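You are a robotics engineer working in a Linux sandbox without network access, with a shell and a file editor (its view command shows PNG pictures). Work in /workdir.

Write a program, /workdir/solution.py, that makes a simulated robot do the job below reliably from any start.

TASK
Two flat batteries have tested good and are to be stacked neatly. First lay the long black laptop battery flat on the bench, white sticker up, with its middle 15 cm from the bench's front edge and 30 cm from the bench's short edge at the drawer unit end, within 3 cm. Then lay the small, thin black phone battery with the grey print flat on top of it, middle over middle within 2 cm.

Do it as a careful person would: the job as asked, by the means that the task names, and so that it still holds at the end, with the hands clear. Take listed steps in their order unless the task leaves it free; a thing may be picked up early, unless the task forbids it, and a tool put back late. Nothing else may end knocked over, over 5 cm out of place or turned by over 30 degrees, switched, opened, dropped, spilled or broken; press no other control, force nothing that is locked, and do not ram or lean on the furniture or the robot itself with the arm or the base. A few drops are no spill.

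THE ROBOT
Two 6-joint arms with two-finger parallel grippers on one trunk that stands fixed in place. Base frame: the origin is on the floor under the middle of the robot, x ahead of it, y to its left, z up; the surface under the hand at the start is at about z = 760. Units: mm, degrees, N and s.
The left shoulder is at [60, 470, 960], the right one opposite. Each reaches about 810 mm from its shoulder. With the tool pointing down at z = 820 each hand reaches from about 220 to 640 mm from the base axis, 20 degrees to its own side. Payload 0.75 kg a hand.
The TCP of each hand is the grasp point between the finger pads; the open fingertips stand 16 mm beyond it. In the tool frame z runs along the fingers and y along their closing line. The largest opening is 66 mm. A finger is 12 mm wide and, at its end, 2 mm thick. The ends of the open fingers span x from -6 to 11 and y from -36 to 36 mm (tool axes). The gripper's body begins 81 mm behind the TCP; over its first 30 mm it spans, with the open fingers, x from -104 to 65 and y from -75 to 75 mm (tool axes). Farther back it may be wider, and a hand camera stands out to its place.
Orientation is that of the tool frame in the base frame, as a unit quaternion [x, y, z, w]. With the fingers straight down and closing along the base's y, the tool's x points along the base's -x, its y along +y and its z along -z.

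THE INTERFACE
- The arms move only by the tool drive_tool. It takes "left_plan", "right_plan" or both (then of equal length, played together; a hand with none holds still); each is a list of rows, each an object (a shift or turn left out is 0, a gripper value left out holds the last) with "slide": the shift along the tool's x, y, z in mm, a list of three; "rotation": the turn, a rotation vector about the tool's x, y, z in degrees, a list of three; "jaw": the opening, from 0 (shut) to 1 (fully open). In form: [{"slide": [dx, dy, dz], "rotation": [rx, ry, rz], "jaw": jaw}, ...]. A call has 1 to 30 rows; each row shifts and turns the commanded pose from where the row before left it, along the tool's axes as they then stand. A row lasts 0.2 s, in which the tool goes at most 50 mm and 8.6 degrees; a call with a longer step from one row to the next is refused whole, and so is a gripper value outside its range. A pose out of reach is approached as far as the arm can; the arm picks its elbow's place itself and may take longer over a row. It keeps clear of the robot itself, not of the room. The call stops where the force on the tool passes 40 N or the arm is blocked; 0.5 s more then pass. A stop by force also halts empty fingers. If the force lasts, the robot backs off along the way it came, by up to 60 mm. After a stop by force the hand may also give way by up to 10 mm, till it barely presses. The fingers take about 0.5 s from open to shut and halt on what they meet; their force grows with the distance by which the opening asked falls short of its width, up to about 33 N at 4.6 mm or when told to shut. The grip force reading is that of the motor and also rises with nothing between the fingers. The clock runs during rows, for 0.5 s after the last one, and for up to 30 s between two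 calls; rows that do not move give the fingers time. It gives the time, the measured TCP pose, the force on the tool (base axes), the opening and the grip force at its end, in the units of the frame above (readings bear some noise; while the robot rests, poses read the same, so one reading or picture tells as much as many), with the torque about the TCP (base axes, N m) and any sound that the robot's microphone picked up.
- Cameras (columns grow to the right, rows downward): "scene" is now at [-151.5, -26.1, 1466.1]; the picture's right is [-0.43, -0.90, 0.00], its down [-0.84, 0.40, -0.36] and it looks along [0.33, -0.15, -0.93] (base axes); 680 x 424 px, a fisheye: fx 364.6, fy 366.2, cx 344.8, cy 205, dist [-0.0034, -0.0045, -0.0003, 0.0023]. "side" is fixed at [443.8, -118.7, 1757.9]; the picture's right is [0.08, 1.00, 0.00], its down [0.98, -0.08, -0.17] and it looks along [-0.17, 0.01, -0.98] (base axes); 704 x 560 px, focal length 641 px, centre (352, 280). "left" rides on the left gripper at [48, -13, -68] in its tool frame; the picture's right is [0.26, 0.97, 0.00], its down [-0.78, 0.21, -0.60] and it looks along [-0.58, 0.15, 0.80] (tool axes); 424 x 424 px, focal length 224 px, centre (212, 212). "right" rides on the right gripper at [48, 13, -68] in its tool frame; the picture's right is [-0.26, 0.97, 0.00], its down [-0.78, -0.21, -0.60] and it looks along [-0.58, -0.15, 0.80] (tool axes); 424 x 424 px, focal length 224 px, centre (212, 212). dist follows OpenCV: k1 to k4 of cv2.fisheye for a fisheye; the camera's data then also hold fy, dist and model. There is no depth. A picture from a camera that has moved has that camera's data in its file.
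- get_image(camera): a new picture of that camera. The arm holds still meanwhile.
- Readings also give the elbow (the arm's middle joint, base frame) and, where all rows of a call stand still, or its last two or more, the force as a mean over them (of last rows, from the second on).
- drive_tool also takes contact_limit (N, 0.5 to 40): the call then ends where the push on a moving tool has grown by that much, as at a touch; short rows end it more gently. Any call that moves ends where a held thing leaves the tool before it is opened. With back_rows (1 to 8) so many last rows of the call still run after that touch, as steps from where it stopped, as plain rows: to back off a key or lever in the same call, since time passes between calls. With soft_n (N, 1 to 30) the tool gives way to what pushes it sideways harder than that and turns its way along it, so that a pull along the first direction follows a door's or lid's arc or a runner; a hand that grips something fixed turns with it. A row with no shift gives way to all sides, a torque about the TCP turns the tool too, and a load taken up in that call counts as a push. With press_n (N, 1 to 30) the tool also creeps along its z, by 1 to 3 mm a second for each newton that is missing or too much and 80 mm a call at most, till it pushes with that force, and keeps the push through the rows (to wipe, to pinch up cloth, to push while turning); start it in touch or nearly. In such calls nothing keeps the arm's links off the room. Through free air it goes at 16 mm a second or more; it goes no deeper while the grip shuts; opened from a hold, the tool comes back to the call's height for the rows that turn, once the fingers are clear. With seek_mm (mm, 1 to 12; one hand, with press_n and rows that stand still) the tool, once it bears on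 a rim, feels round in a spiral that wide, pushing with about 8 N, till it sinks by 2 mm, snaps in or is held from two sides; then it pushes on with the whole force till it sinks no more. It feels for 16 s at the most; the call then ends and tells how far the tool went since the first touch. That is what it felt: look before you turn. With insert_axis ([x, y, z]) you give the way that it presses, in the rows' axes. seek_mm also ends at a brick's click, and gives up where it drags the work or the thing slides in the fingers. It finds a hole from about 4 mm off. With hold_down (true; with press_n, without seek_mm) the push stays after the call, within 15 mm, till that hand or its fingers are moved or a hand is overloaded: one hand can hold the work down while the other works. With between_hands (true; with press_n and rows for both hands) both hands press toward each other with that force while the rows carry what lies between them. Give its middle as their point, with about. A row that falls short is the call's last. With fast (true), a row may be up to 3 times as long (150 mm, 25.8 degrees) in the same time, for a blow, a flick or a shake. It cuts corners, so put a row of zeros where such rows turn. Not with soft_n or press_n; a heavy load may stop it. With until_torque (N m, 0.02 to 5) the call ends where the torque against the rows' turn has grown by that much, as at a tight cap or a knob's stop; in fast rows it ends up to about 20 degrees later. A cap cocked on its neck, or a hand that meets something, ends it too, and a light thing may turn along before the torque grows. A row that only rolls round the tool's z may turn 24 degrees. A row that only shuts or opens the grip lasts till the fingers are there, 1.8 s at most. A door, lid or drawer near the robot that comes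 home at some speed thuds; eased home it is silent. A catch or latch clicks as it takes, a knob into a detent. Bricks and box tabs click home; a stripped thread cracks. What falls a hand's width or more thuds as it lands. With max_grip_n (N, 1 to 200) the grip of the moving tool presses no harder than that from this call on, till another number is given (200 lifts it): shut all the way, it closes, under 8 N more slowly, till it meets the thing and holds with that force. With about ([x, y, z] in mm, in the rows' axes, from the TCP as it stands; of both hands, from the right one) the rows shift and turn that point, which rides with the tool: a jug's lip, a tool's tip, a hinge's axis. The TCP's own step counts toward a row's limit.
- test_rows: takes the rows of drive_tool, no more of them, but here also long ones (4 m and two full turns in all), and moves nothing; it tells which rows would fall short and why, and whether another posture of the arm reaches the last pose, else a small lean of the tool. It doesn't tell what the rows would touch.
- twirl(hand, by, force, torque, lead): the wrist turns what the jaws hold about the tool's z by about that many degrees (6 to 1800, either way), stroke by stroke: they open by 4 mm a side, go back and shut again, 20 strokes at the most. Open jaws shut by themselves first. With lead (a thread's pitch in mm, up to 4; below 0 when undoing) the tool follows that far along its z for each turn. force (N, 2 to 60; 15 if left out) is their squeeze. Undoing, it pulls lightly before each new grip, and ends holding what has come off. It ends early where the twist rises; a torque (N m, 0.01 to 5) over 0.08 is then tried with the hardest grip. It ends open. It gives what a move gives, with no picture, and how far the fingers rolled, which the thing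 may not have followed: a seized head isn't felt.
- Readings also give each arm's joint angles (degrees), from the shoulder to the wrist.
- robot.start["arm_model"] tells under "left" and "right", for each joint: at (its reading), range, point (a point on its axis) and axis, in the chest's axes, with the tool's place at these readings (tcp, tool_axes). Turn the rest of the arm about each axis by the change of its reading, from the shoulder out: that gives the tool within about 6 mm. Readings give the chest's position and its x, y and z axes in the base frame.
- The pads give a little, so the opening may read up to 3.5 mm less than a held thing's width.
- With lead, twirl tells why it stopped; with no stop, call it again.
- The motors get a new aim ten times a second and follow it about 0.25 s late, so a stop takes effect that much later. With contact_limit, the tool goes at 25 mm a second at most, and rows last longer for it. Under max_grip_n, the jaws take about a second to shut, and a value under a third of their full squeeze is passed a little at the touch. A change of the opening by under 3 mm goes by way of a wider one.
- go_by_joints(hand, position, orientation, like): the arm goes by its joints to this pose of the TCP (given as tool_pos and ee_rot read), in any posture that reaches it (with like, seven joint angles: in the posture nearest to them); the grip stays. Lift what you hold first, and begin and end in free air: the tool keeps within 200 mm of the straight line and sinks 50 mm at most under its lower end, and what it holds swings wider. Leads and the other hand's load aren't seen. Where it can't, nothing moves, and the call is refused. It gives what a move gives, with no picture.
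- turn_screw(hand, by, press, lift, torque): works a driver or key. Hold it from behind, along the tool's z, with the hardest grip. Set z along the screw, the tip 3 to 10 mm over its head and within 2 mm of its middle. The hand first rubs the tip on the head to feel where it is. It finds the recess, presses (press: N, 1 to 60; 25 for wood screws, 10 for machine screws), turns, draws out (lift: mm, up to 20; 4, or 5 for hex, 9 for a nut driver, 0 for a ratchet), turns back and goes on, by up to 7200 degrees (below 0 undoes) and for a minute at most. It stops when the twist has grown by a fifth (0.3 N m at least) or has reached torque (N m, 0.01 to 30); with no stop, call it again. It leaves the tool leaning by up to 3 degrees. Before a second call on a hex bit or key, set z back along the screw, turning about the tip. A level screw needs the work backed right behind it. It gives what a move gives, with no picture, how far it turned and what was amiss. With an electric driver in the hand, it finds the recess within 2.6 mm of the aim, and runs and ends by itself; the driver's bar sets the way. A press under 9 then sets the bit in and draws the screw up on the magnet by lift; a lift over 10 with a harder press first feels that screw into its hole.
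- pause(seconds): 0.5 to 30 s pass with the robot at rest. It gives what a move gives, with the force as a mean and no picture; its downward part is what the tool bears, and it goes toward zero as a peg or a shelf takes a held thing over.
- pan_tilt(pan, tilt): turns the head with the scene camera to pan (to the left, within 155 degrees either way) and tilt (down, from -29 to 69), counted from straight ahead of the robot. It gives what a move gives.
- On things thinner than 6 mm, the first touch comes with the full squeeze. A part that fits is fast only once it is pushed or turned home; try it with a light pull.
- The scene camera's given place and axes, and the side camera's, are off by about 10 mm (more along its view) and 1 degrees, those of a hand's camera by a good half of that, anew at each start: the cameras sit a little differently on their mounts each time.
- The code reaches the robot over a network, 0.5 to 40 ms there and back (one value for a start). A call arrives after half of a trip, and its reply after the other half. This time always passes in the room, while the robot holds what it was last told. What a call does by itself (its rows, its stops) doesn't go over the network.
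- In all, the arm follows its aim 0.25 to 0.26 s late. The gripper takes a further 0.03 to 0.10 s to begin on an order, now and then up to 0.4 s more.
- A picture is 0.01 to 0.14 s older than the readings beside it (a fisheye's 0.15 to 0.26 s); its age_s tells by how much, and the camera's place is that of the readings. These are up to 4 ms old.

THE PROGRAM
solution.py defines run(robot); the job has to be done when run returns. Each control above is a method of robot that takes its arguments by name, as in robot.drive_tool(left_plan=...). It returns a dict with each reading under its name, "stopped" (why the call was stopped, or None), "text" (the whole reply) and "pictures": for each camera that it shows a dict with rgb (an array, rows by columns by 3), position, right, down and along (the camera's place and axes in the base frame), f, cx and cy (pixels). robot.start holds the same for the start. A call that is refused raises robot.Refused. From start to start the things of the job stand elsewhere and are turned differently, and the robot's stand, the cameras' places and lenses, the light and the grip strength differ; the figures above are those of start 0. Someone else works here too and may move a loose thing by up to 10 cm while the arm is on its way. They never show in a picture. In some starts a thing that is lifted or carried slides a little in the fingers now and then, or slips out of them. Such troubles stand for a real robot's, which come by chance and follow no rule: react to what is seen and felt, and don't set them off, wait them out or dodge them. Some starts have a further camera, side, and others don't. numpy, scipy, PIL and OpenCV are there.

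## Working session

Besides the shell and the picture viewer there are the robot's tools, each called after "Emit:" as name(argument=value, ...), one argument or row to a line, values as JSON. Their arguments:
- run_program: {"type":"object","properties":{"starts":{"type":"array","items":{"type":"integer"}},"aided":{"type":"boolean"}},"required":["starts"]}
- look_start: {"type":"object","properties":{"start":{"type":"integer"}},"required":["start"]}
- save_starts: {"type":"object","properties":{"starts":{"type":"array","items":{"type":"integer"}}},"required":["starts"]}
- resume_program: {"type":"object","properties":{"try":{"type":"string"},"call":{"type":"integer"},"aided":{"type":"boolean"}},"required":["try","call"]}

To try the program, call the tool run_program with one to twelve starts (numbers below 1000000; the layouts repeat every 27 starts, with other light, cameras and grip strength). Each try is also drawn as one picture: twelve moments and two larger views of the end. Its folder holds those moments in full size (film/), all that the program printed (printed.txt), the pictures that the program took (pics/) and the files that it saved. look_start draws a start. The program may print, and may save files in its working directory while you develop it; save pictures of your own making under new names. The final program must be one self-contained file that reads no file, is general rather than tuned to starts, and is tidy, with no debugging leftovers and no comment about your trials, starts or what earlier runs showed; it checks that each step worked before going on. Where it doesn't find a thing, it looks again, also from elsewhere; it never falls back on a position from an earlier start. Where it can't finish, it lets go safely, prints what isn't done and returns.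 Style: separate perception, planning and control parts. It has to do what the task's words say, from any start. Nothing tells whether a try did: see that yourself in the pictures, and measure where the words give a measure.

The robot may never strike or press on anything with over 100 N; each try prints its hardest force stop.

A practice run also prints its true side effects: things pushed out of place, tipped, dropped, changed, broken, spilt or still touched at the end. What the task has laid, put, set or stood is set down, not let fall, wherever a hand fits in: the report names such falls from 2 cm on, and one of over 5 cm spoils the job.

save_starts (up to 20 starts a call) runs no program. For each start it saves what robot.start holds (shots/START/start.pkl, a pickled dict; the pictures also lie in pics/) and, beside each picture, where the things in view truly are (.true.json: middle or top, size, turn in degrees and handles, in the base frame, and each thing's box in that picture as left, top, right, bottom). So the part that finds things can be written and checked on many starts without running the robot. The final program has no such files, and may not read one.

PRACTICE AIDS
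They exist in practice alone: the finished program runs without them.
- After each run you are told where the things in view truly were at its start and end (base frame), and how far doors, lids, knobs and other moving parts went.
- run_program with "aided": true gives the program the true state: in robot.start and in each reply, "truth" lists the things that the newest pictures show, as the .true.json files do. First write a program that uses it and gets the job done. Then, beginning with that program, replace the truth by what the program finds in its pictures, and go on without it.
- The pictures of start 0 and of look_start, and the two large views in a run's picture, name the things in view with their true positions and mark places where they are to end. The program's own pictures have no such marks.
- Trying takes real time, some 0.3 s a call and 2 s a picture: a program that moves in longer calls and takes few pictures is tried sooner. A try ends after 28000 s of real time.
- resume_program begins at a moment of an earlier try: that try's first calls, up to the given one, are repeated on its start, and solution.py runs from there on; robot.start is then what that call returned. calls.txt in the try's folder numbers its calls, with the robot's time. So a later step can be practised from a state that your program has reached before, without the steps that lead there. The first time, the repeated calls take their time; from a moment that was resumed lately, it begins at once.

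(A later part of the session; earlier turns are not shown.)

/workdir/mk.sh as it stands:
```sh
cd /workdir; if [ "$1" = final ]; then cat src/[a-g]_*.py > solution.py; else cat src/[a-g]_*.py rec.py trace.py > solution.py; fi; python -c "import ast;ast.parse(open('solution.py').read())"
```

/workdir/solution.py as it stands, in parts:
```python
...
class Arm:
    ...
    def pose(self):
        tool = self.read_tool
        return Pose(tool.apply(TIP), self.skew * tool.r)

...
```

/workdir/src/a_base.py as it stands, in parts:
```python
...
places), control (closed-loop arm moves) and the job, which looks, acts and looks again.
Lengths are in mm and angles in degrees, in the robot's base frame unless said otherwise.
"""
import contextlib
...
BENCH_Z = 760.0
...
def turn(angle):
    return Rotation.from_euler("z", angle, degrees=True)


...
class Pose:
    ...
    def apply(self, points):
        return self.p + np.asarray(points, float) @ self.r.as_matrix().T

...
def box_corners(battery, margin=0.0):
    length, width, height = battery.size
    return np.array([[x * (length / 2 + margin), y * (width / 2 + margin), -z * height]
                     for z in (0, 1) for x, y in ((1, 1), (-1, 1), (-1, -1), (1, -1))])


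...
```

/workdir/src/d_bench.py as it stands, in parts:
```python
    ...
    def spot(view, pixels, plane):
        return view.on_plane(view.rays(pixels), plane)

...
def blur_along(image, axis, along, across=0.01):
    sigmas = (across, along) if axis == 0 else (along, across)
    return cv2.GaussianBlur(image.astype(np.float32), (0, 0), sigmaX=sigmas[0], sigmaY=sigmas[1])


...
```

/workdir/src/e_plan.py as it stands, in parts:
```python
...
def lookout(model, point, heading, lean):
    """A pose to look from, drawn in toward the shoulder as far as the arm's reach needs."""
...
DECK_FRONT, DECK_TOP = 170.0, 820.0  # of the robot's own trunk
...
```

```bash
cd /workdir && cat src/c_print.py src/d_bench.py
```

```text
# ---- The batteries, by their print ----

@dataclass(frozen=True)
class Sighting:
    pose: Pose
    score: float   # correlation of the picture with the print
    detail: float  # the same without the print's boldest mark

    @property
    def sure(self):
        return self.score > 0.82 and self.detail > 0.74 and self.merit > 1.6

    @property
    def merit(self):
        return self.score + self.detail - self.pose.tilt / 150


def within(points, box, margin=0.0):
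    return ((points > np.subtract(box[::2], margin)) & (points < np.add(box[1::2], margin))).all(-1)


def draw_print(battery, points, softness):
    """The print's brightness at points of the top face, with edges as soft as given."""
    image = 0.0
    for x0, x1, y0, y1, level in battery.marks:
        inside = np.tanh((points - (x0, y0)) / softness) - np.tanh((points - (x1, y1)) / softness)
        image = image + level / 4 * inside[..., 0] * inside[..., 1]
    return image


def flattener(points):
    """A function that frees brightnesses at these points of mean, slope and scale."""
    shading = np.linalg.qr(np.c_[np.ones(len(points)), points])[0]

    def flatten(values):
        values = values - shading @ (shading.T @ values)
        return values / (np.linalg.norm(values) + 1e-9)

    return flatten


def print_pixels(view, battery, pose, smoothing):
    """The pixels that should show the print: their rays, smoothed brightness and softness on the face.

    The last value tells how many independent samples they make. None if too few are in view.
    """
    x0, x1, y0, y1 = battery.window
    window = pose.apply(np.mgrid[x0:x1:17j, y0:y1:9j, 0:1].reshape(3, -1).T)
    shown = view.shows(window)
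    if shown.mean() < 0.35:
        return None
    outline = view.project(window[shown]).astype(np.int32)
    side = np.sqrt(cv2.contourArea(cv2.convexHull(outline)))
    stride = max(1, int(side / 50))
    sigma = max(smoothing * np.clip(side / 70, 0.4, 2.0), stride / 2)
    low = np.maximum(outline.min(0) - 12, 0)
    high = np.minimum(outline.max(0) + 12, view.grey.shape[::-1])
    pixels = np.mgrid[low[0]:high[0]:stride, low[1]:high[1]:stride].reshape(2, -1).T
    rays = view.rays(pixels)
    face = view.on_plane(rays, pose)
    pixel_size = np.hypot(*(view.on_plane(view.rays(pixels + d), pose) - face for d in np.eye(2)))
    keep = within(face, battery.window, np.minimum(sigma * pixel_size, 4))
    keep &= view.free[pixels[:, 1], pixels[:, 0]] > 0
    if keep.sum() < 60:
        return None
    grey = masked_blur(view.grey, view.free, sigma)[pixels[:, 1], pixels[:, 0]]
    softness = 1.2 * np.hypot(sigma, 0.8) * pixel_size
    # Something lighter may lie right beside the battery, such as the other one's sticker.
    model = np.c_[np.ones(len(face)), face, draw_print(battery, face, softness)]
    excess = grey - model @ np.linalg.lstsq(model[keep], grey[keep], rcond=None)[0]
    rim = (abs(face) > np.array(battery.size[:2]) / 2 - 2).any(1)
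    keep &= ~rim | (excess < np.percentile(excess[keep], 88))
    return rays[keep], grey[keep], softness[keep], keep.sum() * stride ** 2 / (4 * sigma ** 2 + 4)


def fit_print_once(view, battery, pose, expected, smoothing):
    """Move pose until the print, blurred by smoothing, matches the picture; None if out of view."""
    pixels = print_pixels(view, battery, pose, smoothing)
    if pixels is None:
        return None
    rays, grey, softness, samples = pixels
    flatten = flattener(view.on_plane(rays, pose))
    seen, weight = flatten(grey), np.sqrt(10 * min(samples, 300))

    def moved(x):
        return Pose(pose.p + x[:3], Rotation.from_rotvec(x[3:], degrees=True) * pose.r)

    def misfit(trial):
        drawn = flatten(draw_print(battery, view.on_plane(rays, trial), softness))
        return np.r_[weight * (drawn - seen), (trial.p[2] - expected.p[2]) / 8,
                     np.degrees(trial.r.apply(UP) - expected.r.apply(UP)) / 4]

    # The solver scales its steps by the unknowns, so they are counted from one.
    best = moved(least_squares(lambda x: misfit(moved(x - 1)), np.ones(6), diff_step=1e-2,
                               ftol=1e-3, xtol=1e-3, max_nfev=15).x - 1)
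    face = view.on_plane(rays, best)
    drawn = draw_print(battery, face, softness)

    def correlation(part):
        if part.sum() < 30:
            return 0.0
        flatten_part = flattener(face[part])
        return flatten_part(drawn[part]) @ flatten_part(grey[part])

    return Sighting(best, flatten(drawn) @ seen, correlation(within(face, battery.detail)))


def fit_print(view, battery, guess):
    """The battery's pose refined from a guess, coarse to fine; None if the print is not there."""
    pose = guess
    for smoothing in (3.0, 1.5, 0.6):
        sighting = fit_print_once(view, battery, pose, guess, smoothing)
        if sighting is None or sighting.score < 0.4:
            return None
        pose = sighting.pose
    change = Pose(pose.p - guess.p, guess.r.inv() * pose.r)
    return sighting if change.tilt < 30 and abs(change.p[2]) < 35 else None


def print_guesses(view, battery, middle, radius, count):
    """The level poses within radius of middle where the picture looks most like the print."""
    cell, extent = 2.0, np.hypot(*battery.window[1::2])
    points = grid(middle, radius + extent, cell)
    shown = view.shows(points)
    image = np.log(sample(view.grey, view.project(points)) + 12)
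    image = blur((image - masked_blur(image, shown, 12 / cell)) * shown, 1.5 / cell)
    around = grid(np.zeros(3), cell * np.ceil(extent / cell), cell)
    best, best_yaw = np.zeros_like(image), np.zeros_like(image)
    for yaw in np.linspace(0, 360, int(extent), endpoint=False):
        face = (around @ turn(yaw).as_matrix())[..., :2]
        inside = within(face, battery.window, 3).astype(np.float32)
        template = draw_print(battery, face, 3.0).astype(np.float32)
        template -= blur(template, 12 / cell)
        template = (template - template[inside > 0].mean()) * inside
        power = np.maximum(cv2.filter2D(image ** 2, -1, inside), 0) + inside.sum() * 0.04 ** 2
        match = cv2.filter2D(image, -1, template / np.linalg.norm(template)) / np.sqrt(power)
        best_yaw[match > best] = yaw
        best = np.maximum(best, match)
    best[np.linalg.norm(points - middle, axis=-1) > radius] = 0
    for _ in range(count):
        row, column = np.unravel_index(best.argmax(), best.shape)
        if best[row, column] < 0.25:
            return
        yield Pose(points[row, column], turn(best_yaw[row, column]))
        cv2.circle(best, (int(column), int(row)), int(14 / cell), 0, -1)


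def best_sighting(sightings):
    return max((s for s in sightings if s and s.sure), key=lambda s: s.merit, default=None)


def search_print(view, battery, middle, radius, count=6):
    """The best sighting of the battery within radius of middle, or None."""
    return best_sighting(fit_print(view, battery, Pose(guess.p, guess.r * turn(flip)))
                         for guess in print_guesses(view, battery, middle, radius, count)
                         for flip in ((0, 180) if battery is PHONE else (0,)))


def track_print(view, battery, guess, radius, close_up=False):
    """The battery where it was expected, or else anywhere within radius of there.

    Close up, single letters and bars show, so a looser match at the very place is enough.
    """
    near = fit_print(view, battery, guess)
    if near and near.sure and near.score > 0.93:
        return near
    if near and close_up and near.score > 0.7 and np.linalg.norm(near.pose.p - guess.p) < 6:
        return near
    return best_sighting([near, search_print(view, battery, guess.p, radius, 3)])


# ---- The bench, from several views of its top ----

CELL = 2.5  # of the top views in which the bench is studied


def level_plane(z):
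    return Pose(z * UP, Rotation.identity())


def texture(view, points):
    """The fine mottling that a view shows at points of the bench top, at even contrast."""
    shown = view.shows(points)
    image = np.log(sample(view.grey, view.project(points)) + 12)
    detail = (masked_blur(image, shown, 0.9) - masked_blur(image, shown, 5)) * shown
    return detail / (np.sqrt(blur(detail ** 2, 5)) + 0.01), shown


def peak(scores):
    """The highest score and its (x, y) between the pixels; None if it lies on the border."""
    _, best, _, (x, y) = cv2.minMaxLoc(scores)
    if not (0 < x < scores.shape[1] - 1 and 0 < y < scores.shape[0] - 1):
        return None
    a, b, c = np.array([scores[y, x - 1:x + 2], scores[y - 1:y + 2, x]]).T
    return best, np.array([x, y]) + (a - c) / (2 * (a - 2 * b + c) - 1e-9)


def tie_points(views, middle, search, patch=11):
    """For each pair of views, the pixels at which both show the same spots of the bench top."""
    points = grid(middle, 420, CELL)
    textures = [texture(view, points) for view in views]
    ties, reach = [], patch + search
    for i, j in itertools.combinations(range(len(views)), 2):
        (first, shown), (second, shown_too) = textures[i], textures[j]
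        shared = cv2.erode((shown & shown_too).astype(np.uint8), np.ones((2 * patch + 1,) * 2))
        pairs = []
        for y, x in itertools.product(range(reach, len(points) - reach, 12), repeat=2):
            found = shared[y, x] and peak(cv2.matchTemplate(
                second[y - reach:y + reach + 1, x - reach:x + reach + 1],
                first[y - patch:y + patch + 1, x - patch:x + patch + 1], cv2.TM_CCOEFF_NORMED))
            if found and found[0] > 0.5:
                pairs.append((points[y, x], points[y, x] + np.r_[CELL * (found[1] - search), 0]))
        if pairs:
            here, there = np.swapaxes(pairs, 0, 1)
            ties.append((i, j, views[i].project(here), views[j].project(there)))
    return ties


def align_views(views, tips, rulers, middle):
    """Correct the views' poses until they agree on the bench top; None if they do not.

    tips are the fingertips' places, which are read more truly than the hand's attitude.
    rulers maps a view's index to two pixels that show the ends of the laptop battery's window.
    """
    bench, battery_top = level_plane(BENCH_Z), level_plane(BENCH_Z + LAPTOP.size[2])

    def corrected(x):
        turns = Rotation.from_rotvec(x[:, 3:], degrees=True)
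        return [view.placed(Pose(tip + x[i, :3], turns[i]) * view.pose.shifted(-tip))
                for i, (view, tip) in enumerate(zip(views, tips))]

    def spot(view, pixels, plane):
        return view.on_plane(view.rays(pixels), plane)

    def gaps(x):
        trial = corrected(x)
        return np.concatenate([spot(trial[i], a, bench) - spot(trial[j], b, bench) for i, j, a, b in ties])

    def misfit(x, softness):
        x = x.reshape(-1, 6)
        trial, gap = corrected(x), gaps(x) / softness
        size = np.linalg.norm(gap, axis=1, keepdims=True) + 1e-9
        lengths = [np.linalg.norm(np.subtract(*spot(trial[i], ends, battery_top))) for i, ends in rulers.items()]
        return np.r_[(gap * np.sqrt(np.log1p(size ** 2)) / size).ravel(),
                     np.array(lengths) - (LAPTOP.window[1] - LAPTOP.window[0]),
                     (x / [6, 6, 6, 8, 8, 8]).ravel(), (x - x.mean(0))[:, 3:].ravel() / 2]

    errors = np.zeros((len(views), 6))
    for search, softness in ((14, 8.0), (6, 2.0), (3, 0.8)):
        ties = tie_points(corrected(errors), middle, search)
        if not ties:
            return None
        errors = least_squares(lambda x: misfit(x - 1, softness), errors.ravel() + 1,
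                               ftol=1e-4, max_nfev=25).x.reshape(-1, 6) - 1
    agreeing = np.linalg.norm(gaps(errors), axis=1) < 1.5
    return corrected(errors) if agreeing.sum() > 15 * len(views) else None


def blur_along(image, axis, along, across=0.01):
    sigmas = (across, along) if axis == 0 else (along, across)
    return cv2.GaussianBlur(image.astype(np.float32), (0, 0), sigmaX=sigmas[0], sigmaY=sigmas[1])


def edge_evidence(tops, axis):
    """How surely the views show an edge along the given picture axis at each point; NaN if unseen."""
    steps, across = [], 1 - axis
    for image, shown in tops:
        inner = cv2.erode(shown.astype(np.uint8), np.ones((7, 7))) > 0
        size = np.linalg.norm(np.gradient(blur_along(image, axis, 5.0, 0.5), axis=across), axis=-1)
        around = np.maximum(np.roll(size, 3, across), np.roll(size, -3, across))
        steps.append(np.where(inner, np.clip((size - around) / (size + 0.01), 0, 1), np.nan))
    steps = np.sort(steps, axis=0)
    count = np.isfinite(steps).sum(0)
    return np.where(count >= 2, np.take_along_axis(steps, (count // 3)[None], 0)[0], np.nan)


def agreement(tops, axis):
    """How alike the views are along the given picture axis, which they are on the bench top only."""
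    details = []
    for image, shown in tops:
        fine, coarse = (blur_along(image.mean(-1) * shown, axis, sigma) / (blur_along(shown, axis, sigma) + 1e-3)
                        for sigma in (1, 6))
        detail = (fine - coarse) * shown
        details.append(np.where(shown, detail / (np.sqrt(blur_along(detail ** 2, axis, 10)) + 0.005), np.nan))
    products = np.array([a * b for a, b in itertools.combinations(details, 2)])
    count = np.isfinite(products).sum(0)
    return np.where(count > 0, np.nansum(products, axis=0) / np.maximum(count, 1), np.nan)


def line_scores(evidence, axis):
    """The mean evidence along the stretch that starts at each point; stretches little seen lose."""
    def ahead(values):
        kernel = np.ones((length, 1) if axis == 0 else (1, length))
        return cv2.filter2D(values.astype(np.float32), -1, kernel, anchor=(0, 0),
                            borderType=cv2.BORDER_CONSTANT)

    length = int(325 / CELL)
    return ahead(np.nan_to_num(evidence)) / (ahead(np.isfinite(evidence)) + length / 4)


def bench_edge_scores(tops, axis):
    """How surely one of the bench's edges runs from each point along the given picture axis.

    It is a long line at which the views cease to agree, unlike a shadow or a joint in the floor.
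    """
    alike = line_scores(agreement(tops, axis), axis)
    step = np.mean([np.roll(alike, -k, 1 - axis) - np.roll(alike, k, 1 - axis) for k in (2, 3, 4)], axis=0)
    return line_scores(edge_evidence(tops, axis), axis) * np.maximum(step, 0)


def find_corner(views, inside):
    """The corner at the right end of the bench's front edge, given a point on the bench; or None.

    The pose's x leads in from the front edge and its y in from the short edge.
    """
    images = [np.log(blur(view.rgb, 0.6) + 12) for view in views]

    def best_corner(yaw):
        points = Pose(inside, turn(yaw)).apply(grid(np.array([-70.0, -70.0, 0.0]), 380, CELL))
        tops = [(sample(image, view.project(points)), view.shows(points))
                for view, image in zip(views, images)]
        before = int(420 / CELL)
        scores = np.array([bench_edge_scores(tops, axis)[:before, :before] for axis in (0, 1)])
        row, column = np.unravel_index(scores.prod(0).argmax(), scores.shape[1:])
        return Pose(points[row, column], turn(yaw)), scores[:, row, column]

    def best_of(yaws):
        return max(map(best_corner, yaws), key=lambda found: found[1].prod())

    rough, _ = best_of(np.arange(-66, 23, 1.5))
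    corner, scores = best_of(rough.yaw + np.arange(-1, 1.1, 0.5))
    return corner if scores.min() > 0.06 else None


# ---- The whole scene ----

def sight_batteries(view, guesses, radius):
    """The batteries' poses in one view; the phone battery comes first, as it may lie on the other."""
    poses = {}
    for battery in (PHONE, LAPTOP):
        sighting = track_print(view, battery, guesses[battery], radius) if battery in guesses else None
        if sighting:
            poses[battery] = sighting.pose
            view = view.hiding_battery(battery, sighting.pose)
    return poses


def locate(sightings, height):
    """One level pose at this height from (camera place, pose) pairs; None unless two of them agree."""
    poses = [Pose(camera + (pose.p - camera) * (height - camera[2]) / (pose.p[2] - camera[2]), pose.r)
             for camera, pose in sightings]
    group = max(([pose for pose in poses if flat_distance(pose.p, other.p) < 12] for other in poses),
                key=len, default=[])
    if len(group) < 2:
        return None
    return Pose(np.mean([pose.p for pose in group], axis=0),
                turn(np.median([wrap(pose.yaw, group[0].yaw) for pose in group])))


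def measure_scene(views, tips, guesses):
    """The bench's corner and the batteries' poses from views of one hand, as far as they show."""
    sighted = [sight_batteries(view, guesses, 140) for view in views]
    ends = [[LAPTOP.window[0], 0, 0], [LAPTOP.window[1], 0, 0]]
    rulers = {i: views[i].project(seen[LAPTOP].apply(ends))
              for i, seen in enumerate(sighted) if LAPTOP in seen}
    aligned = align_views(views, tips, rulers, np.r_[np.mean(tips, axis=0)[:2], BENCH_Z])
    if aligned is None:
        return None, {}

    def lying_on(battery, support):
        return locate([(new.pose.p, new.pose * old.pose.inv() * seen[battery])
                       for old, new, seen in zip(views, aligned, sighted) if battery in seen],
                      support + battery.size[2])

    laptop, phone = lying_on(LAPTOP, BENCH_Z), lying_on(PHONE, BENCH_Z + LAPTOP.size[2])
    if not (laptop and phone and above_face(LAPTOP, laptop, phone.p)):
        phone = lying_on(PHONE, BENCH_Z)
    poses = {battery: pose for battery, pose in ((LAPTOP, laptop), (PHONE, phone)) if pose}
    if not laptop:
        return None, poses
    bare = [view.hiding_battery(LAPTOP, laptop) for view in aligned]
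    return find_corner(bare, laptop.at_height(BENCH_Z).p), poses
```

```bash
cd /workdir && cat src/e_plan.py src/f_arm.py
```

```text
# ======================================== Planning ========================================

class ArmModel:
    """The kinematics of one arm."""

    def __init__(self, start, side):
        model = start["arm_model"][side]
        chest = Pose(np.array(start["chest position"], float),
                     Rotation.from_matrix(np.array(start["chest axes"]).T))
        self.angles = np.array(model["at"], float)
        self.points = chest.apply(model["point"])
        self.axes = chest.r.apply(model["axis"])
        self.shoulder, elbow, wrist = self.points[[1, 3, 5]]
        self.length = np.linalg.norm(elbow - self.shoulder) + np.linalg.norm(wrist - elbow)
        self.wrist = np.array([0, 0, -np.linalg.norm(chest.apply(model["tcp"]) - wrist)]) - TIP

    def jacobian(self, angles, tip):
        """The tip's shift and turn for one degree of each joint."""
        link, columns = Pose(np.zeros(3), Rotation.identity()), []
        for point, axis, angle in zip(self.points, self.axes, angles - self.angles):
            way = link.r.apply(axis)
            columns.append(np.r_[np.radians(np.cross(way, tip - link.apply(point))), way])
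            spin = Rotation.from_rotvec(axis * angle, degrees=True)
            link = link * Pose(point - spin.apply(point), spin)
        return np.array(columns).T

    def azimuth(self, point):
        return bearing(point - self.shoulder)

    def spare_reach(self, pose):
        return self.length - np.linalg.norm(pose.apply(self.wrist) - self.shoulder)

    def path(self, start, goal, step, angle_step):
        """Poses on the straight way to goal, turning the way round that the wrist allows."""
        ends = [attitude_angles(pose.r) for pose in (start, goal)]
        for angles, pose in zip(ends, (start, goal)):
            angles[0] = wrap(angles[0], self.azimuth(pose.p))
        count = int(np.ceil(max(np.linalg.norm(goal.p - start.p) / step,
                                np.linalg.norm(ends[1] - ends[0]) / angle_step, 1)))
        return [Pose(start.p + (goal.p - start.p) * i / count,
                     attitude(*(ends[0] + (ends[1] - ends[0]) * i / count)))
                for i in range(1, count + 1)]


# ---- Where to look from ----

def rest_pose(model, heading=0.0, lean=70.0):
    """High up and clear of the bench, with the hand's camera facing the wall."""
    return Pose(model.shoulder + turn(heading).apply([490, 0, 300]), attitude(heading, lean))


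def lookout(model, point, heading, lean):
    """A pose to look from, drawn in toward the shoulder as far as the arm's reach needs."""
    pose = Pose(point, attitude(heading, lean))
    while model.spare_reach(pose) < 25:
        inward = model.shoulder - pose.apply(model.wrist)
        pose = pose.shifted(5 * inward / np.linalg.norm(inward))
    return pose


def survey_lookouts(model, laptop, attempt):
    """Four views along the laptop battery from the robot's side of it, other ones at each attempt."""
    heading = model.azimuth(laptop.p) + 35
    heading += wrap(2 * (laptop.yaw - heading)) / 2
    back, aside, swing = [(0, 0, 0), (60, 40, 0), (20, 70, -30), (100, -30, 25)][attempt % 4]
    return [lookout(model, laptop.at_height(BENCH_Z + 270).p + turn(heading).apply([x - back, y + aside, 0]),
                    heading + 10 + swing, lean)
            for x, y, lean in ((-125, 60, -22), (-125, 160, -22), (-45, 150, -18), (-45, 60, -18))]


def sweep_lookouts(model):
    """Views that together cover what an arm can reach on the bench."""
    inward = -np.sign(model.shoulder[1])
    return [lookout(model, np.r_[model.shoulder[:2], BENCH_Z + 230] + turn(angle).apply([470, 0, 0]), angle, 0)
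            for angle in inward * np.array([10, 30, 50])]


# ---- Where the batteries go ----

def gap_between(first, first_pose, second, second_pose):
    """The clear distance between two batteries seen from above; below zero if they overlap."""
    outlines = [pose.apply(box_corners(battery)) for battery, pose in ((first, first_pose), (second, second_pose))]
    ways = [turn(pose.yaw + angle).apply([1, 0, 0]) for pose in (first_pose, second_pose)
            for angle in (0, 90, 180, 270)]
    return max((outlines[0] @ way).min() - (outlines[1] @ way).max() for way in ways)


def laptop_target(bench):
    return Pose(bench.apply([*LAPTOP_PLACE, LAPTOP.size[2]]), bench.r * turn(90))


def laptop_place(bench, phone):
    """The target, edged away from the phone battery if that lies close; None if it is in the way."""
    target = laptop_target(bench)
    away = (target.p - phone.p) * [1, 1, 0]
    for shift, gap in ((0, 20), (4, 20), (8, 12)):
        place = target.shifted(shift * away / (np.linalg.norm(away) + 1e-6))
        if gap_between(LAPTOP, place, PHONE, phone) > gap:
            return place
    return None


def aside_place(bench, laptop, phone):
    """A spot for the phone battery between the front edge and the laptop battery's place."""
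    spots = [Pose(bench.apply([70, y, PHONE.size[2]]), bench.r * turn(90)) for y in range(100, 501, 100)]
    return min(spots, key=lambda spot: (gap_between(PHONE, spot, LAPTOP, laptop) < 20,
                                        flat_distance(spot.p, phone.p)))


def against_edge(laptop, phone):
    """The phone battery leaning on the part of the laptop battery that is nearest to it."""
    half = np.array(LAPTOP.size) / 2
    edge = laptop.apply(np.clip(laptop.inv().apply(phone.p), -half, half))
    return Pose(edge, phone.r).at_height(BENCH_Z + PHONE.size[2])


def parted_place(laptop, phone):
    """The laptop battery drawn straight away from a phone battery that lies against it."""
    offset = laptop.inv().apply(phone.p)
    axis = np.argmax(abs(offset[:2]) - np.array(LAPTOP.size[:2]) / 2)
    return laptop.shifted(laptop.r.apply(np.eye(3)[axis] * np.copysign(45, -offset[axis])))


def on_top_of(laptop):
    return laptop.levelled().shifted(PHONE.size[2] * UP)


def stacking_route(model, grip, laptop, phone):
    """The phone battery's way onto the laptop battery, over whose edge it passes squarely."""
    place = grip.laid(on_top_of(laptop))
    beside = place.shifted(laptop.r.apply([0, np.copysign(55, laptop.inv().apply(phone.p)[1]), 0]))
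    if above_face(LAPTOP, laptop, phone.p) or model.spare_reach(grip.hand(PHONE, beside)) < 10:
        return [place]
    return [beside, place]


# ---- How they are gripped ----

HAND_BULK = np.array([[70, -35, -75], [70, 35, -75], [62, -75, -127], [62, 75, -127],
                      [-108, -75, -97], [-108, 75, -97]])  # camera and body, from the tips
DECK_FRONT, DECK_TOP = 170.0, 820.0  # of the robot's own trunk
CLUTTER_HEIGHT = 45.0


@dataclass(frozen=True)
class Grip:
    side: str
    heading: float  # of the hand, from the battery's length
    lean: float
    twist: float    # of the battery when laid down, from its place's own yaw
    back: float     # how far the fingers stand back from the battery's middle

    def width(self, battery):
        return battery.size[0 if self.heading % 180 else 1]

    def opening(self, battery):
        return min(self.width(battery) + 22, FULL_OPENING)

    def hand(self, battery, pose):
        """The fingertips round the battery, their lowest corners level with its underside."""
        heading = pose.yaw + self.heading
        rise = TIP_HALF_WIDTH * abs(np.sin(np.radians(self.lean))) - battery.size[2]
        return Pose(pose.p + turn(heading).apply([-self.back, 0, rise]), attitude(heading, self.lean))

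    def laid(self, place):
        return Pose(place.p, place.r * turn(self.twist))


def posture_cost(model, hand, bench):
    """How awkward a pose near the bench is: for reach, for the wrist, and for the hand's bulk."""
    spare = model.spare_reach(hand)
    wrist_turn = abs(wrap(attitude_angles(hand.r)[0] - model.azimuth(hand.p)))
    bulk = hand.apply(HAND_BULK)
    if spare < 10 or wrist_turn > 140 or ((bulk[:, 0] < DECK_FRONT + 15) & (bulk[:, 2] < DECK_TOP + 20)).any():
        return np.inf
    # The bench is clear from its corner up to the batteries; beyond them other things may stand.
    on_bench = bench.inv().apply(bulk)
    beyond = (on_bench[:, :2] > np.maximum(bench.inv().apply(hand.p)[:2], LAPTOP_PLACE) + 35).any(1)
    beyond &= (on_bench[:, :2] > 0).all(1)
    return (max(0, 50 - spare) ** 2 / 100 + max(0, wrist_turn - 100) ** 2 / 200
            + (beyond * np.maximum(CLUTTER_HEIGHT - on_bench[:, 2], 0)).max() / 2)


def fingers_blocked(hand, opening, other, pose):
    """Whether an open finger would come down on the other battery, which lies at pose."""
    tips = hand.apply([[x, y * (opening / 2 + d), 0] for x in (-8, 8) for y in (-1, 1) for d in (0, 8)])
    return hand.p[2] < pose.p[2] - 2 and above_face(other, pose, tips, 1 if other is LAPTOP else 12).any()


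def choose_grip(models, battery, poses, place, bench, failures):
    """The easiest grip with which one hand can both pick the battery up and lay it at place."""
    other = LAPTOP if battery is PHONE else PHONE

    def cost(grip):
        pick, lay = grip.hand(battery, poses[battery]), grip.hand(battery, grip.laid(place))
        if fingers_blocked(pick, grip.opening(battery), other, poses[other]):
            return np.inf
        swing = abs(wrap(poses[battery].yaw - place.yaw - grip.twist))
        return (sum(posture_cost(models[grip.side], hand, bench) for hand in (pick, lay))
                + (grip.lean - 12) ** 2 / 100 + grip.back / 2 + swing / (180 if battery is PHONE else 10)
                + 8 * (grip.opening(battery) - grip.width(battery) < 10) + 2 * bool(grip.twist % 180)
                + 4 * max(0, failures.count((battery, grip.side, grip.width(battery))) - 1))

    ways, backs = ((0, 90, 180, 270), (0,)) if battery is PHONE else ((0, 180), (0, 60, 85, 110))
    grips = itertools.starmap(Grip, itertools.product(models, ways, range(0, 39, 2), ways, backs))
    best = min(grips, key=cost)
    if np.isinf(cost(best)):
        raise NoGrip(f"no hand can grip the {battery.name} and also reach its place")
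    return best


# ======================================== Control =========================================

class Arm:
    """One arm, moved by feedback on its readings. Its poses are those of the fingertips.

    The hand truly stands some degrees off its readings. skew is the rotation from the read
    attitude to the true one, as last seen from a battery that lies level.
    """
    SLACK = np.array([0.1, 0.8, 0.0, 0.35, 0.0, 0.15, 0.0])  # how far friction holds each joint back

    def __init__(self, robot, side):
        self.robot, self.side = robot, side
        self.reading = robot.start
        self.model = ArmModel(robot.start, side)
        self.skew = Rotation.identity()
        self.lag = np.zeros(7)
        self.mount = self.read_tool.inv() * camera_pose(robot.start["pictures"][side])

    @property
    def read_tool(self):
        return Pose(np.array(self.reading[self.side + "_tool_pos"], float),
                    Rotation.from_quat(self.reading[self.side + "_ee_rot"]))

    @property
    def pose(self):
        tool = self.read_tool
        return Pose(tool.apply(TIP), self.skew * tool.r)

    @property
    def joints(self):
        return np.array(self.reading[self.side + "_joint angles"], float)

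    @property
    def opening(self):
        return self.reading[self.side + "_width"]

    def look(self):
        picture = self.robot.get_image(camera=self.side)["pictures"][self.side]
        tool = self.pose.shifted(-self.pose.r.apply(TIP))
        return hide_fingers(View(picture, tool * self.mount), tool, self.opening)

    def level_by(self, seen):
        """Take a battery just seen as level; returns its pose under the corrected attitude."""
        in_hand = self.pose.inv() * seen
        skew = (seen.levelled().r * seen.r.inv() * self.skew).as_rotvec(degrees=True)
        self.skew = Rotation.from_rotvec(skew / max(1, np.linalg.norm(skew) / 12), degrees=True)
        return self.pose * in_hand

    def _drive(self, rows):
        """Play rows; returns whether they all ran."""
        for first in range(0, len(rows), 30):
            self.reading = self.robot.drive_tool(**{self.side + "_plan": rows[first:first + 30]})
            if self.reading["stopped"]:
                return False
        return True

    def set_jaws(self, opening):
        """Open or shut, once more if a stop halted the fingers."""
        rows = [{"jaw": opening / FULL_OPENING}, {}]
        return self._drive(rows) or self._drive(rows)

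    def _as_read(self, goal):
        """The goal in terms of the readings, leaning the hand further if it is out of reach."""
        read = Pose(goal.p, self.skew.inv() * goal.r)
        outward = turn(self.model.azimuth(goal.p)).apply([0, -1, 0])
        for _ in range(10):
            if self.model.spare_reach(read) < 10:
                read = Pose(read.p, Rotation.from_rotvec(outward, degrees=True) * read.r)
        return read

    def move(self, goal, step=10.0):
        """One move from the read pose to goal, with the slack of reversing joints taken up first."""
        tool, before, goal = self.read_tool, self.joints, self._as_read(goal)
        start = Pose(tool.apply(TIP), tool.r)
        jacobian = self.model.jacobian(before, start.p)
        wanted = np.linalg.pinv(jacobian) @ np.r_[goal.p - start.p, (goal.r * start.r.inv()).as_rotvec(True)]
        take_up = (np.sign(wanted) * self.SLACK - self.lag) * (abs(wanted) > 0.25)
        shift, spin = np.split(jacobian @ take_up, 2)
        taken_up = Pose(start.p + shift, Rotation.from_rotvec(spin, degrees=True) * start.r)
        path = [start] + self.model.path(start, goal, step, 7.0)
        rows = [self._row(a, b) for a, b in [(start, taken_up), *zip(path, path[1:])]]
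        ran = self._drive(rows + [{}])
        moved = self.joints - before
        self.lag = np.where(abs(moved) > 0.4, np.sign(moved) * self.SLACK,
                            np.clip(self.lag + take_up + wanted - moved, -self.SLACK, self.SLACK))
        return ran

    @staticmethod
    def _row(start, end):
        change = start.inv() * end
        return {"slide": (change.apply(-TIP) + TIP).tolist(), "rotation": change.r.as_rotvec(True).tolist()}

    def settle(self, goal, tolerance=2.0, tries=4):
        """Move until the readings are near goal; heights, which the arm holds worst, count half."""
        for _ in range(tries):
            self.move(goal)
            if np.linalg.norm((goal.p - self.pose.p) * [1, 1, 0.5]) < tolerance:
                return

    def glide(self, goal, step):
        """A move through free air. The joints' friction may stop it; then it goes on more slowly."""
        ran = any(self.move(goal, step / slower) for slower in (1, 2, 3))
        if not ran and np.linalg.norm(goal.p - self.pose.p) > 40:
            raise Setback(f"the {self.side} arm was stopped on its way")

    def travel(self, goal):
        """A long move, which keeps well above the bench between its ends."""
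        safe = BENCH_Z + 130
        if self.pose.p[2] < safe - 20:
            self.glide(self.pose.at_height(safe), 20)
        self.skew = Rotation.identity()
        self.glide(goal.at_height(max(goal.p[2], safe)), 35)
        if goal.p[2] < safe:
            self.glide(goal, 20)

    def rest(self):
        if np.linalg.norm(rest_pose(self.model).p - self.pose.p) > 50:
            self.travel(rest_pose(self.model))

    def presses_down(self):
        """Whether the hand is pushed up by more than the joints' friction can explain."""
        return self.reading[self.side + "_force"][2] > 10

    def lower_until_touch(self, goal, overshoot):
        """Sink toward goal in short steps until the hand bears lightly or is overshoot below it."""
        stalls = 0
        for _ in range(25):
            z = self.pose.p[2]
            if z < goal.p[2] - overshoot or stalls >= (2 if z < goal.p[2] + 7 else 4):
                break
            step = np.clip((z - goal.p[2]) / 2, 3, 8)
            if not self.move(goal.at_height(z - step)) or self.presses_down():
                break
            stalls = stalls + 1 if z - self.pose.p[2] < 1.0 else 0
        for _ in range(4):
            if self.presses_down():
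                self._drive([self._row(self.pose, self.pose.shifted(1.5 * UP)), {}])

    def calibrate(self):
        """Find the camera's mount from the fingers' outline against the wall."""
        for heading, lean in ((0, 70), (-25, 70), (25, 70), (0, 95)):
            self.travel(rest_pose(self.model, heading, lean))
            outlines = []
            for opening in (43.0, FULL_OPENING):
                self.set_jaws(opening)
                outlines.append(FingerOutline(self.look(), self.opening))
            mount, share = calibrate_mount(outlines, self.mount)
            if share > 0.8:
                self.mount = mount
                return
        print(f"The {self.side} camera's mount could not be checked; its given place is used.")


class Handling:
    """One hand picks one battery up, carries it low over the bench and sets it down."""

    def __init__(self, arm, battery, grip, poses):
        self.arm, self.battery, self.grip = arm, battery, grip
        self.poses = poses  # where the batteries were last known to be; kept up to date
        self.load = None    # the battery's pose in the hand, from the pick until it is set down

    def observe(self, battery):
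        """Look at a battery that should lie near where it was last known to be."""
        view = self.arm.look()
        if battery is LAPTOP:
            view = view.hiding_battery(PHONE, self.poses[PHONE])
        sighting = track_print(view, battery, self.poses[battery].levelled(), 50, close_up=True)
        if not sighting:
            raise Setback(f"the {battery.name} was not where it had been seen")
        self.poses[battery] = self.arm.level_by(sighting.pose)
        return self.poses[battery]

    def preview_stack(self):
        """See the laptop battery as the hand will stand to lay the other on it; returns the skew there."""
        def hand(height):
            return self.grip.hand(PHONE, self.grip.laid(on_top_of(self.poses[LAPTOP]))).shifted(height * UP)

        expected = self.poses[LAPTOP]
        self.arm.travel(hand(80))
        self.observe(LAPTOP)
        self.arm.settle(hand(35), 4)
        if flat_distance(self.observe(LAPTOP).p, expected.p) > 35:
            raise Setback("the laptop battery has been moved")
        return self.arm.skew

    def misalignment(self, goal):
        """How far the hand is off its line of descent; under 1 the fingers will pass the battery."""
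        heading, _, roll = attitude_angles(self.arm.pose.r)
        along, across, _ = turn(-heading).apply(self.arm.pose.p - goal.p)
        play = (self.grip.opening(self.battery) - self.grip.width(self.battery)) / 2
        twist = wrap(heading - attitude_angles(goal.r)[0])
        return max(abs(across) / min(0.7 * play, 4), abs(along) / 7, abs(twist) / 4, abs(roll) / 3)

    def approach(self):
        """Bring the fingers down round the battery, looking again before each stage."""
        arm, battery = self.arm, self.battery
        planned = before = self.poses[battery]
        stages = [70, 38, battery.size[2] + 10]
        arm.travel(self.grip.hand(battery, planned).shifted(100 * UP))
        for _ in range(18):
            pose = self.observe(battery)
            if flat_distance(pose.p, planned.p) > 45:
                raise Setback(f"the {battery.name} has been moved")
            goal = self.grip.hand(battery, pose)
            height, off = arm.pose.p[2] - goal.p[2], self.misalignment(goal)
            steady, before = flat_distance(pose.p, before.p) < 3 + height / 10, pose
            if height < (2.0 if battery is PHONE else 7.0) and off < 1.5:
                return goal
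            if height < stages[2] + 8 and steady and off < 1:
                if battery is PHONE:
                    arm.lower_until_touch(goal, 2.0)
                else:
                    arm.settle(goal.shifted(3 * UP), 1.5)
                continue
            if height < battery.size[2] + 3:
                arm.settle(arm.pose.at_height(goal.p[2] + stages[2]), 3)
            stage = 0 if off > 12 or height > 85 else 1 if off > 5 or height > 50 else 2
            arm.settle(goal.shifted(stages[stage] * UP), (4, 3, 1.5)[stage])
        raise Setback(f"the fingers did not get round the {battery.name}")

    def holds(self):
        return abs(self.arm.opening - self.grip.width(self.battery)) < 5

    def check_hold(self):
        self.poses[self.battery] = (self.arm.pose * self.load).levelled()
        if not self.holds():
            raise Setback(f"the {self.battery.name} slipped out of the fingers")

    def look_at_load(self):
        sighting = track_print(self.arm.look(), self.battery, self.arm.pose * self.load, 25, close_up=True)
        if sighting:
            self.load = self.arm.pose.inv() * sighting.pose

    def pick(self):
        self.arm.set_jaws(self.grip.opening(self.battery))
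        self.approach()
        load = self.arm.pose.inv() * self.poses[self.battery]
        self.arm.set_jaws(0)
        if not self.holds():
            self.arm.set_jaws(FULL_OPENING)
            raise Setback(f"the fingers did not close on the {self.battery.name}")
        self.load = Pose(load.p * [1, 0, 1], load.r)

    def hand_for(self, pose):
        """Where the hand must be for the battery to have this pose, within the leans it can take."""
        heading, lean, roll = attitude_angles((pose * self.load.inv()).r)
        rotation = attitude(heading, np.clip(lean, -10, 40), np.clip(roll, -8, 8))
        return Pose(pose.p - rotation.apply(self.load.p), rotation)

    def carry(self, route, clearance, skew=None):
        """Lift the battery just clear of both ends of its route, take it along and set it down."""
        arm, start, place = self.arm, self.poses[self.battery], route[-1]
        height = max(start.p[2], place.p[2]) + clearance
        arm.settle(arm.pose.shifted((height - start.p[2]) * UP), 2.5, 6)
        self.check_hold()
        arm.skew = skew or arm.skew
        for station in route:
            over = self.hand_for(station.at_height(height))
            for waypoint in arm.model.path(arm.pose, over, 30, 15):
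                arm.settle(waypoint.at_height(over.p[2]), 4, 3)
                self.check_hold()
        self.look_at_load()
        arm.settle(self.hand_for(place.at_height(height)), 2.5)
        self.check_hold()
        arm.lower_until_touch(self.hand_for(place), 12)
        self.check_hold()
        self.load = None
        arm.set_jaws(self.grip.opening(self.battery))

    def let_go(self):
        """Set down whatever is still held, and rise clear with open fingers."""
        arm = self.arm
        if self.load is not None:
            arm.set_jaws(0)
            if arm.opening > 3:
                arm.lower_until_touch(arm.pose.at_height(BENCH_Z + 5), 15)
                arm.set_jaws(min(arm.opening + 22, FULL_OPENING))
        if arm.pose.p[2] < BENCH_Z + 60:
            arm.settle(arm.pose.shifted(45 * UP), 8, 3)
        arm.set_jaws(FULL_OPENING)
```

```bash
cd /workdir && cat src/g_job.py
```

```text
# ======================================== The job =========================================

class Job:
    """Measures the scene, does the next thing that is missing, and measures again."""
    ROUNDS = 24
    LIFT, DRAG = 15.0, 4.0  # how high a battery is carried, and how high when it cannot be balanced

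    def __init__(self, robot):
        self.robot = robot
        self.arms = {side: Arm(robot, side) for side in ("left", "right")}
        self.poses = {}  # where the batteries were last known to be
        self.bench = None
        self.lookouts = None
        self.search_order = [self.head_views, self.hand_views]
        self.failed_surveys = 0
        self.failed_grips = []
        self.phone_fell = False

    def rest(self, but=None):
        for arm in self.arms.values():
            if arm is not but:
                arm.rest()

    # ---- Looking ----

    def head_views(self):
        """Views of the bench, each with the middle and the radius of the patch that it covers."""
        self.rest()
        for pan, tilt in ((-5, 50), (20, 45), (-30, 45)):
            self.robot.pan_tilt(pan=pan, tilt=tilt)
            self.robot.pause(seconds=0.5)
            yield View(self.robot.get_image(camera="scene")["pictures"]["scene"]), (450, 0), 380

    def hand_views(self):
        for arm in self.arms.values():
            self.rest(but=arm)
            for pose in sweep_lookouts(arm.model):
                arm.travel(pose)
                yield arm.look(), (pose.p + turn(arm.model.azimuth(pose.p)).apply([70, 0, 0]))[:2], 260

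    def search(self, *batteries):
        """Look round until these batteries have been seen, with the head and the hands first in turn."""
        missing = list(batteries)
        views = itertools.chain(*(source() for source in self.search_order))
        self.search_order.reverse()
        for view, middle, radius in views:
            for battery in list(missing):
                sighting = search_print(view, battery, np.r_[middle, BENCH_Z + battery.size[2]], radius)
                if sighting:
                    self.poses[battery] = sighting.pose.levelled()
                    view = view.hiding_battery(battery, sighting.pose)
                    missing.remove(battery)
            if not missing:
                return
        raise Setback(f"the {' and the '.join(battery.name for battery in missing)} could not be found")

    def survey(self):
        """Measure the bench's corner and both batteries with the right hand's camera."""
        if len(self.poses) < 2:
            self.search(PHONE, LAPTOP)
        arm = self.arms["right"]
        self.rest(but=arm)
        self.lookouts = self.lookouts or survey_lookouts(arm.model, self.poses[LAPTOP], self.failed_surveys)
        views, tips = [], []
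        for pose in self.lookouts:
            arm.travel(pose)
            views.append(arm.look())
            tips.append(arm.pose.p)
        bench, seen = measure_scene(views, tips, self.poses)
        self.poses.update(seen)
        if bench is None or PHONE not in seen:
            self.lookouts = None
            self.failed_surveys += 1
        if LAPTOP not in seen:
            self.search(LAPTOP)
        if bench is None:
            raise Setback("the laptop battery and the bench's edges were not all seen")
        self.bench = bench
        if PHONE not in seen:
            self.account_for_phone()

    def account_for_phone(self):
        """A phone battery that the survey missed lies far off, or leans too steeply to be read."""
        if self.phone_fell and self.gap() < 20:
            self.poses[PHONE] = against_edge(self.poses[LAPTOP], self.poses[PHONE])
            return
        self.search(PHONE)
        if self.gap() < 30:
            raise Setback("the phone battery was not seen well enough to be measured")

    # ---- Judging ----

    def gap(self):
        return gap_between(LAPTOP, self.poses[LAPTOP], PHONE, self.poses[PHONE])

    def phone_on_top(self):
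        return self.gap() < 0 and self.poses[PHONE].p[2] > self.poses[LAPTOP].p[2]

    def stacked(self):
        return self.phone_on_top() and flat_distance(self.poses[PHONE].p, self.poses[LAPTOP].p) < 11

    def laptop_in_place(self):
        miss = flat_distance(self.poses[LAPTOP].p, laptop_target(self.bench).p)
        return miss < (21 if self.phone_on_top() else 16)

    def report(self, measured):
        if not measured:
            print("Not done, or not confirmed: the batteries and the bench could not be measured.")
        elif not self.laptop_in_place():
            print("Not done: the laptop battery is not at its place, so the stack is not made there.")
        elif not self.stacked():
            print("Not done: the laptop battery is at its place, but the phone battery is not on its middle.")
        else:
            front, side, _ = self.bench.inv().apply(self.poses[LAPTOP].p)
            off = flat_distance(self.poses[PHONE].p, self.poses[LAPTOP].p)
            print(f"Done: the laptop battery lies {front:.0f} mm from the front edge and {side:.0f} mm "
                  f"from the short edge, with the phone battery {off:.0f} mm off its middle.")

    # ---- Acting ----

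    @contextlib.contextmanager
    def handling(self, battery, place):
        """A hand that can take the battery to place. Whatever happens, it ends empty and clear."""
        models = {side: arm.model for side, arm in self.arms.items()}
        grip = choose_grip(models, battery, self.poses, place, self.bench, self.failed_grips)
        self.rest(but=self.arms[grip.side])
        hand = Handling(self.arms[grip.side], battery, grip, self.poses)
        try:
            yield hand
        except Setback:
            if hand.load is None:
                self.failed_grips.append((battery, grip.side, grip.width(battery)))
            raise
        finally:
            if battery is PHONE:
                self.phone_fell = hand.load is not None
            hand.let_go()

    def transfer(self, battery, place, clearance=LIFT):
        surveyed = self.poses[battery]
        with self.handling(battery, place) as hand:
            hand.pick()
            # The readings are off by about as much at the place as they were at the pick.
            offset = self.poses[battery].p - surveyed.p
            place = place.shifted(offset if np.linalg.norm(offset) < 20 else offset * UP)
            hand.carry([hand.grip.laid(place)], self.DRAG if hand.grip.back else clearance)

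    def stack(self):
        with self.handling(PHONE, on_top_of(self.poses[LAPTOP])) as hand:
            skew = hand.preview_stack()
            hand.pick()
            route = stacking_route(hand.arm.model, hand.grip, self.poses[LAPTOP], self.poses[PHONE])
            hand.carry(route, self.LIFT, skew)

    def part_batteries(self):
        self.transfer(LAPTOP, parted_place(self.poses[LAPTOP], self.poses[PHONE]), self.DRAG)

    def next_step(self):
        """Do the first thing that is missing, or clear what is in its way."""
        laptop, phone = self.poses[LAPTOP], self.poses[PHONE]
        place = laptop_place(self.bench, phone)
        if self.gap() < 6 and not self.phone_on_top():
            return self.part_batteries()
        try:
            if self.laptop_in_place():
                self.stack()
            elif place is None or self.gap() < 15:
                self.transfer(PHONE, aside_place(self.bench, laptop, phone))
            else:
                self.transfer(LAPTOP, place)
        except NoGrip:
            if not 0 < self.gap() < 25:
                raise
            self.part_batteries()

    def attempt(self, step):
        """Run a step; a setback is told and ends that step only. Returns whether it ran through."""
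        try:
            step()
        except (Setback, self.robot.Refused) as setback:
            print(f"Setback: {setback}.")
            return False
        return True

    def run(self):
        for arm in self.arms.values():
            self.attempt(arm.calibrate)
        for rounds_left in reversed(range(self.ROUNDS)):
            measured = self.attempt(self.survey)
            if measured and self.laptop_in_place() and self.stacked():
                break
            if measured and rounds_left:
                self.attempt(self.next_step)
        for arm in self.arms.values():
            self.attempt(arm.rest)
        self.report(measured)


def run(robot):
    Job(robot).run()
```

```bash
cd /workdir && python - <<'EOF'
import re
def sub(path, old, new):
    s=open(path).read()
    assert s.count(old)==1,(path,old,s.count(old))
    open(path,'w').write(s.replace(old,new))
sub('src/d_bench.py','''        lengths = [np.linalg.norm(np.subtract(*spot(trial[i], ends, battery_top))) for i, ends in rulers.items()]
''','''        lengths = [np.linalg.norm(np.subtract(*spot(trial[i], ends, battery_top)))
                   for i, ends in rulers.items()]
''')
sub('src/d_bench.py','''        fine, coarse = (blur_along(image.mean(-1) * shown, axis, sigma) / (blur_along(shown, axis, sigma) + 1e-3)
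                        for sigma in (1, 6))
''','''        grey = image.mean(-1) * shown
        fine, coarse = (blur_along(grey, axis, sigma) / (blur_along(shown, axis, sigma) + 1e-3)
                        for sigma in (1, 6))
''')
sub('src/e_plan.py','''    return [lookout(model, np.r_[model.shoulder[:2], BENCH_Z + 230] + turn(angle).apply([470, 0, 0]), angle, 0)
            for angle in inward * np.array([10, 30, 50])]
''','''    pivot = np.r_[model.shoulder[:2], BENCH_Z + 230]
    return [lookout(model, pivot + turn(angle).apply([470, 0, 0]), angle, 0)
            for angle in inward * np.array([10, 30, 50])]
''')
sub('src/e_plan.py','''    outlines = [pose.apply(box_corners(battery)) for battery, pose in ((first, first_pose), (second, second_pose))]
''','''    outlines = first_pose.apply(box_corners(first)), second_pose.apply(box_corners(second))
''')
sub('src/e_plan.py','''    if spare < 10 or wrist_turn > 140 or ((bulk[:, 0] < DECK_FRONT + 15) & (bulk[:, 2] < DECK_TOP + 20)).any():
''','''    meets_trunk = ((bulk[:, 0] < DECK_FRONT + 15) & (bulk[:, 2] < DECK_TOP + 20)).any()
    if spare < 10 or wrist_turn > 140 or meets_trunk:
''')
sub('src/a_base.py','''Lengths are in mm and angles in degrees, in the robot's base frame unless said otherwise.
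''','''The drawer unit is taken to be at the bench's right end, as seen from its front.
Lengths are in mm and angles in degrees, in the robot's base frame unless said otherwise.
''')
EOF
sh mk.sh final; awk 'length>110{print FILENAME": "FNR}' solution.py; wc -l solution.py; grep -n "truth\|open(\|imwrite\|start [0-9]" solution.py; md5sum solution.py; cp solution.py final_v1.py
```

```text
1379 solution.py
2cfe519d99aaeea2bc3c49001237e917  solution.py
```

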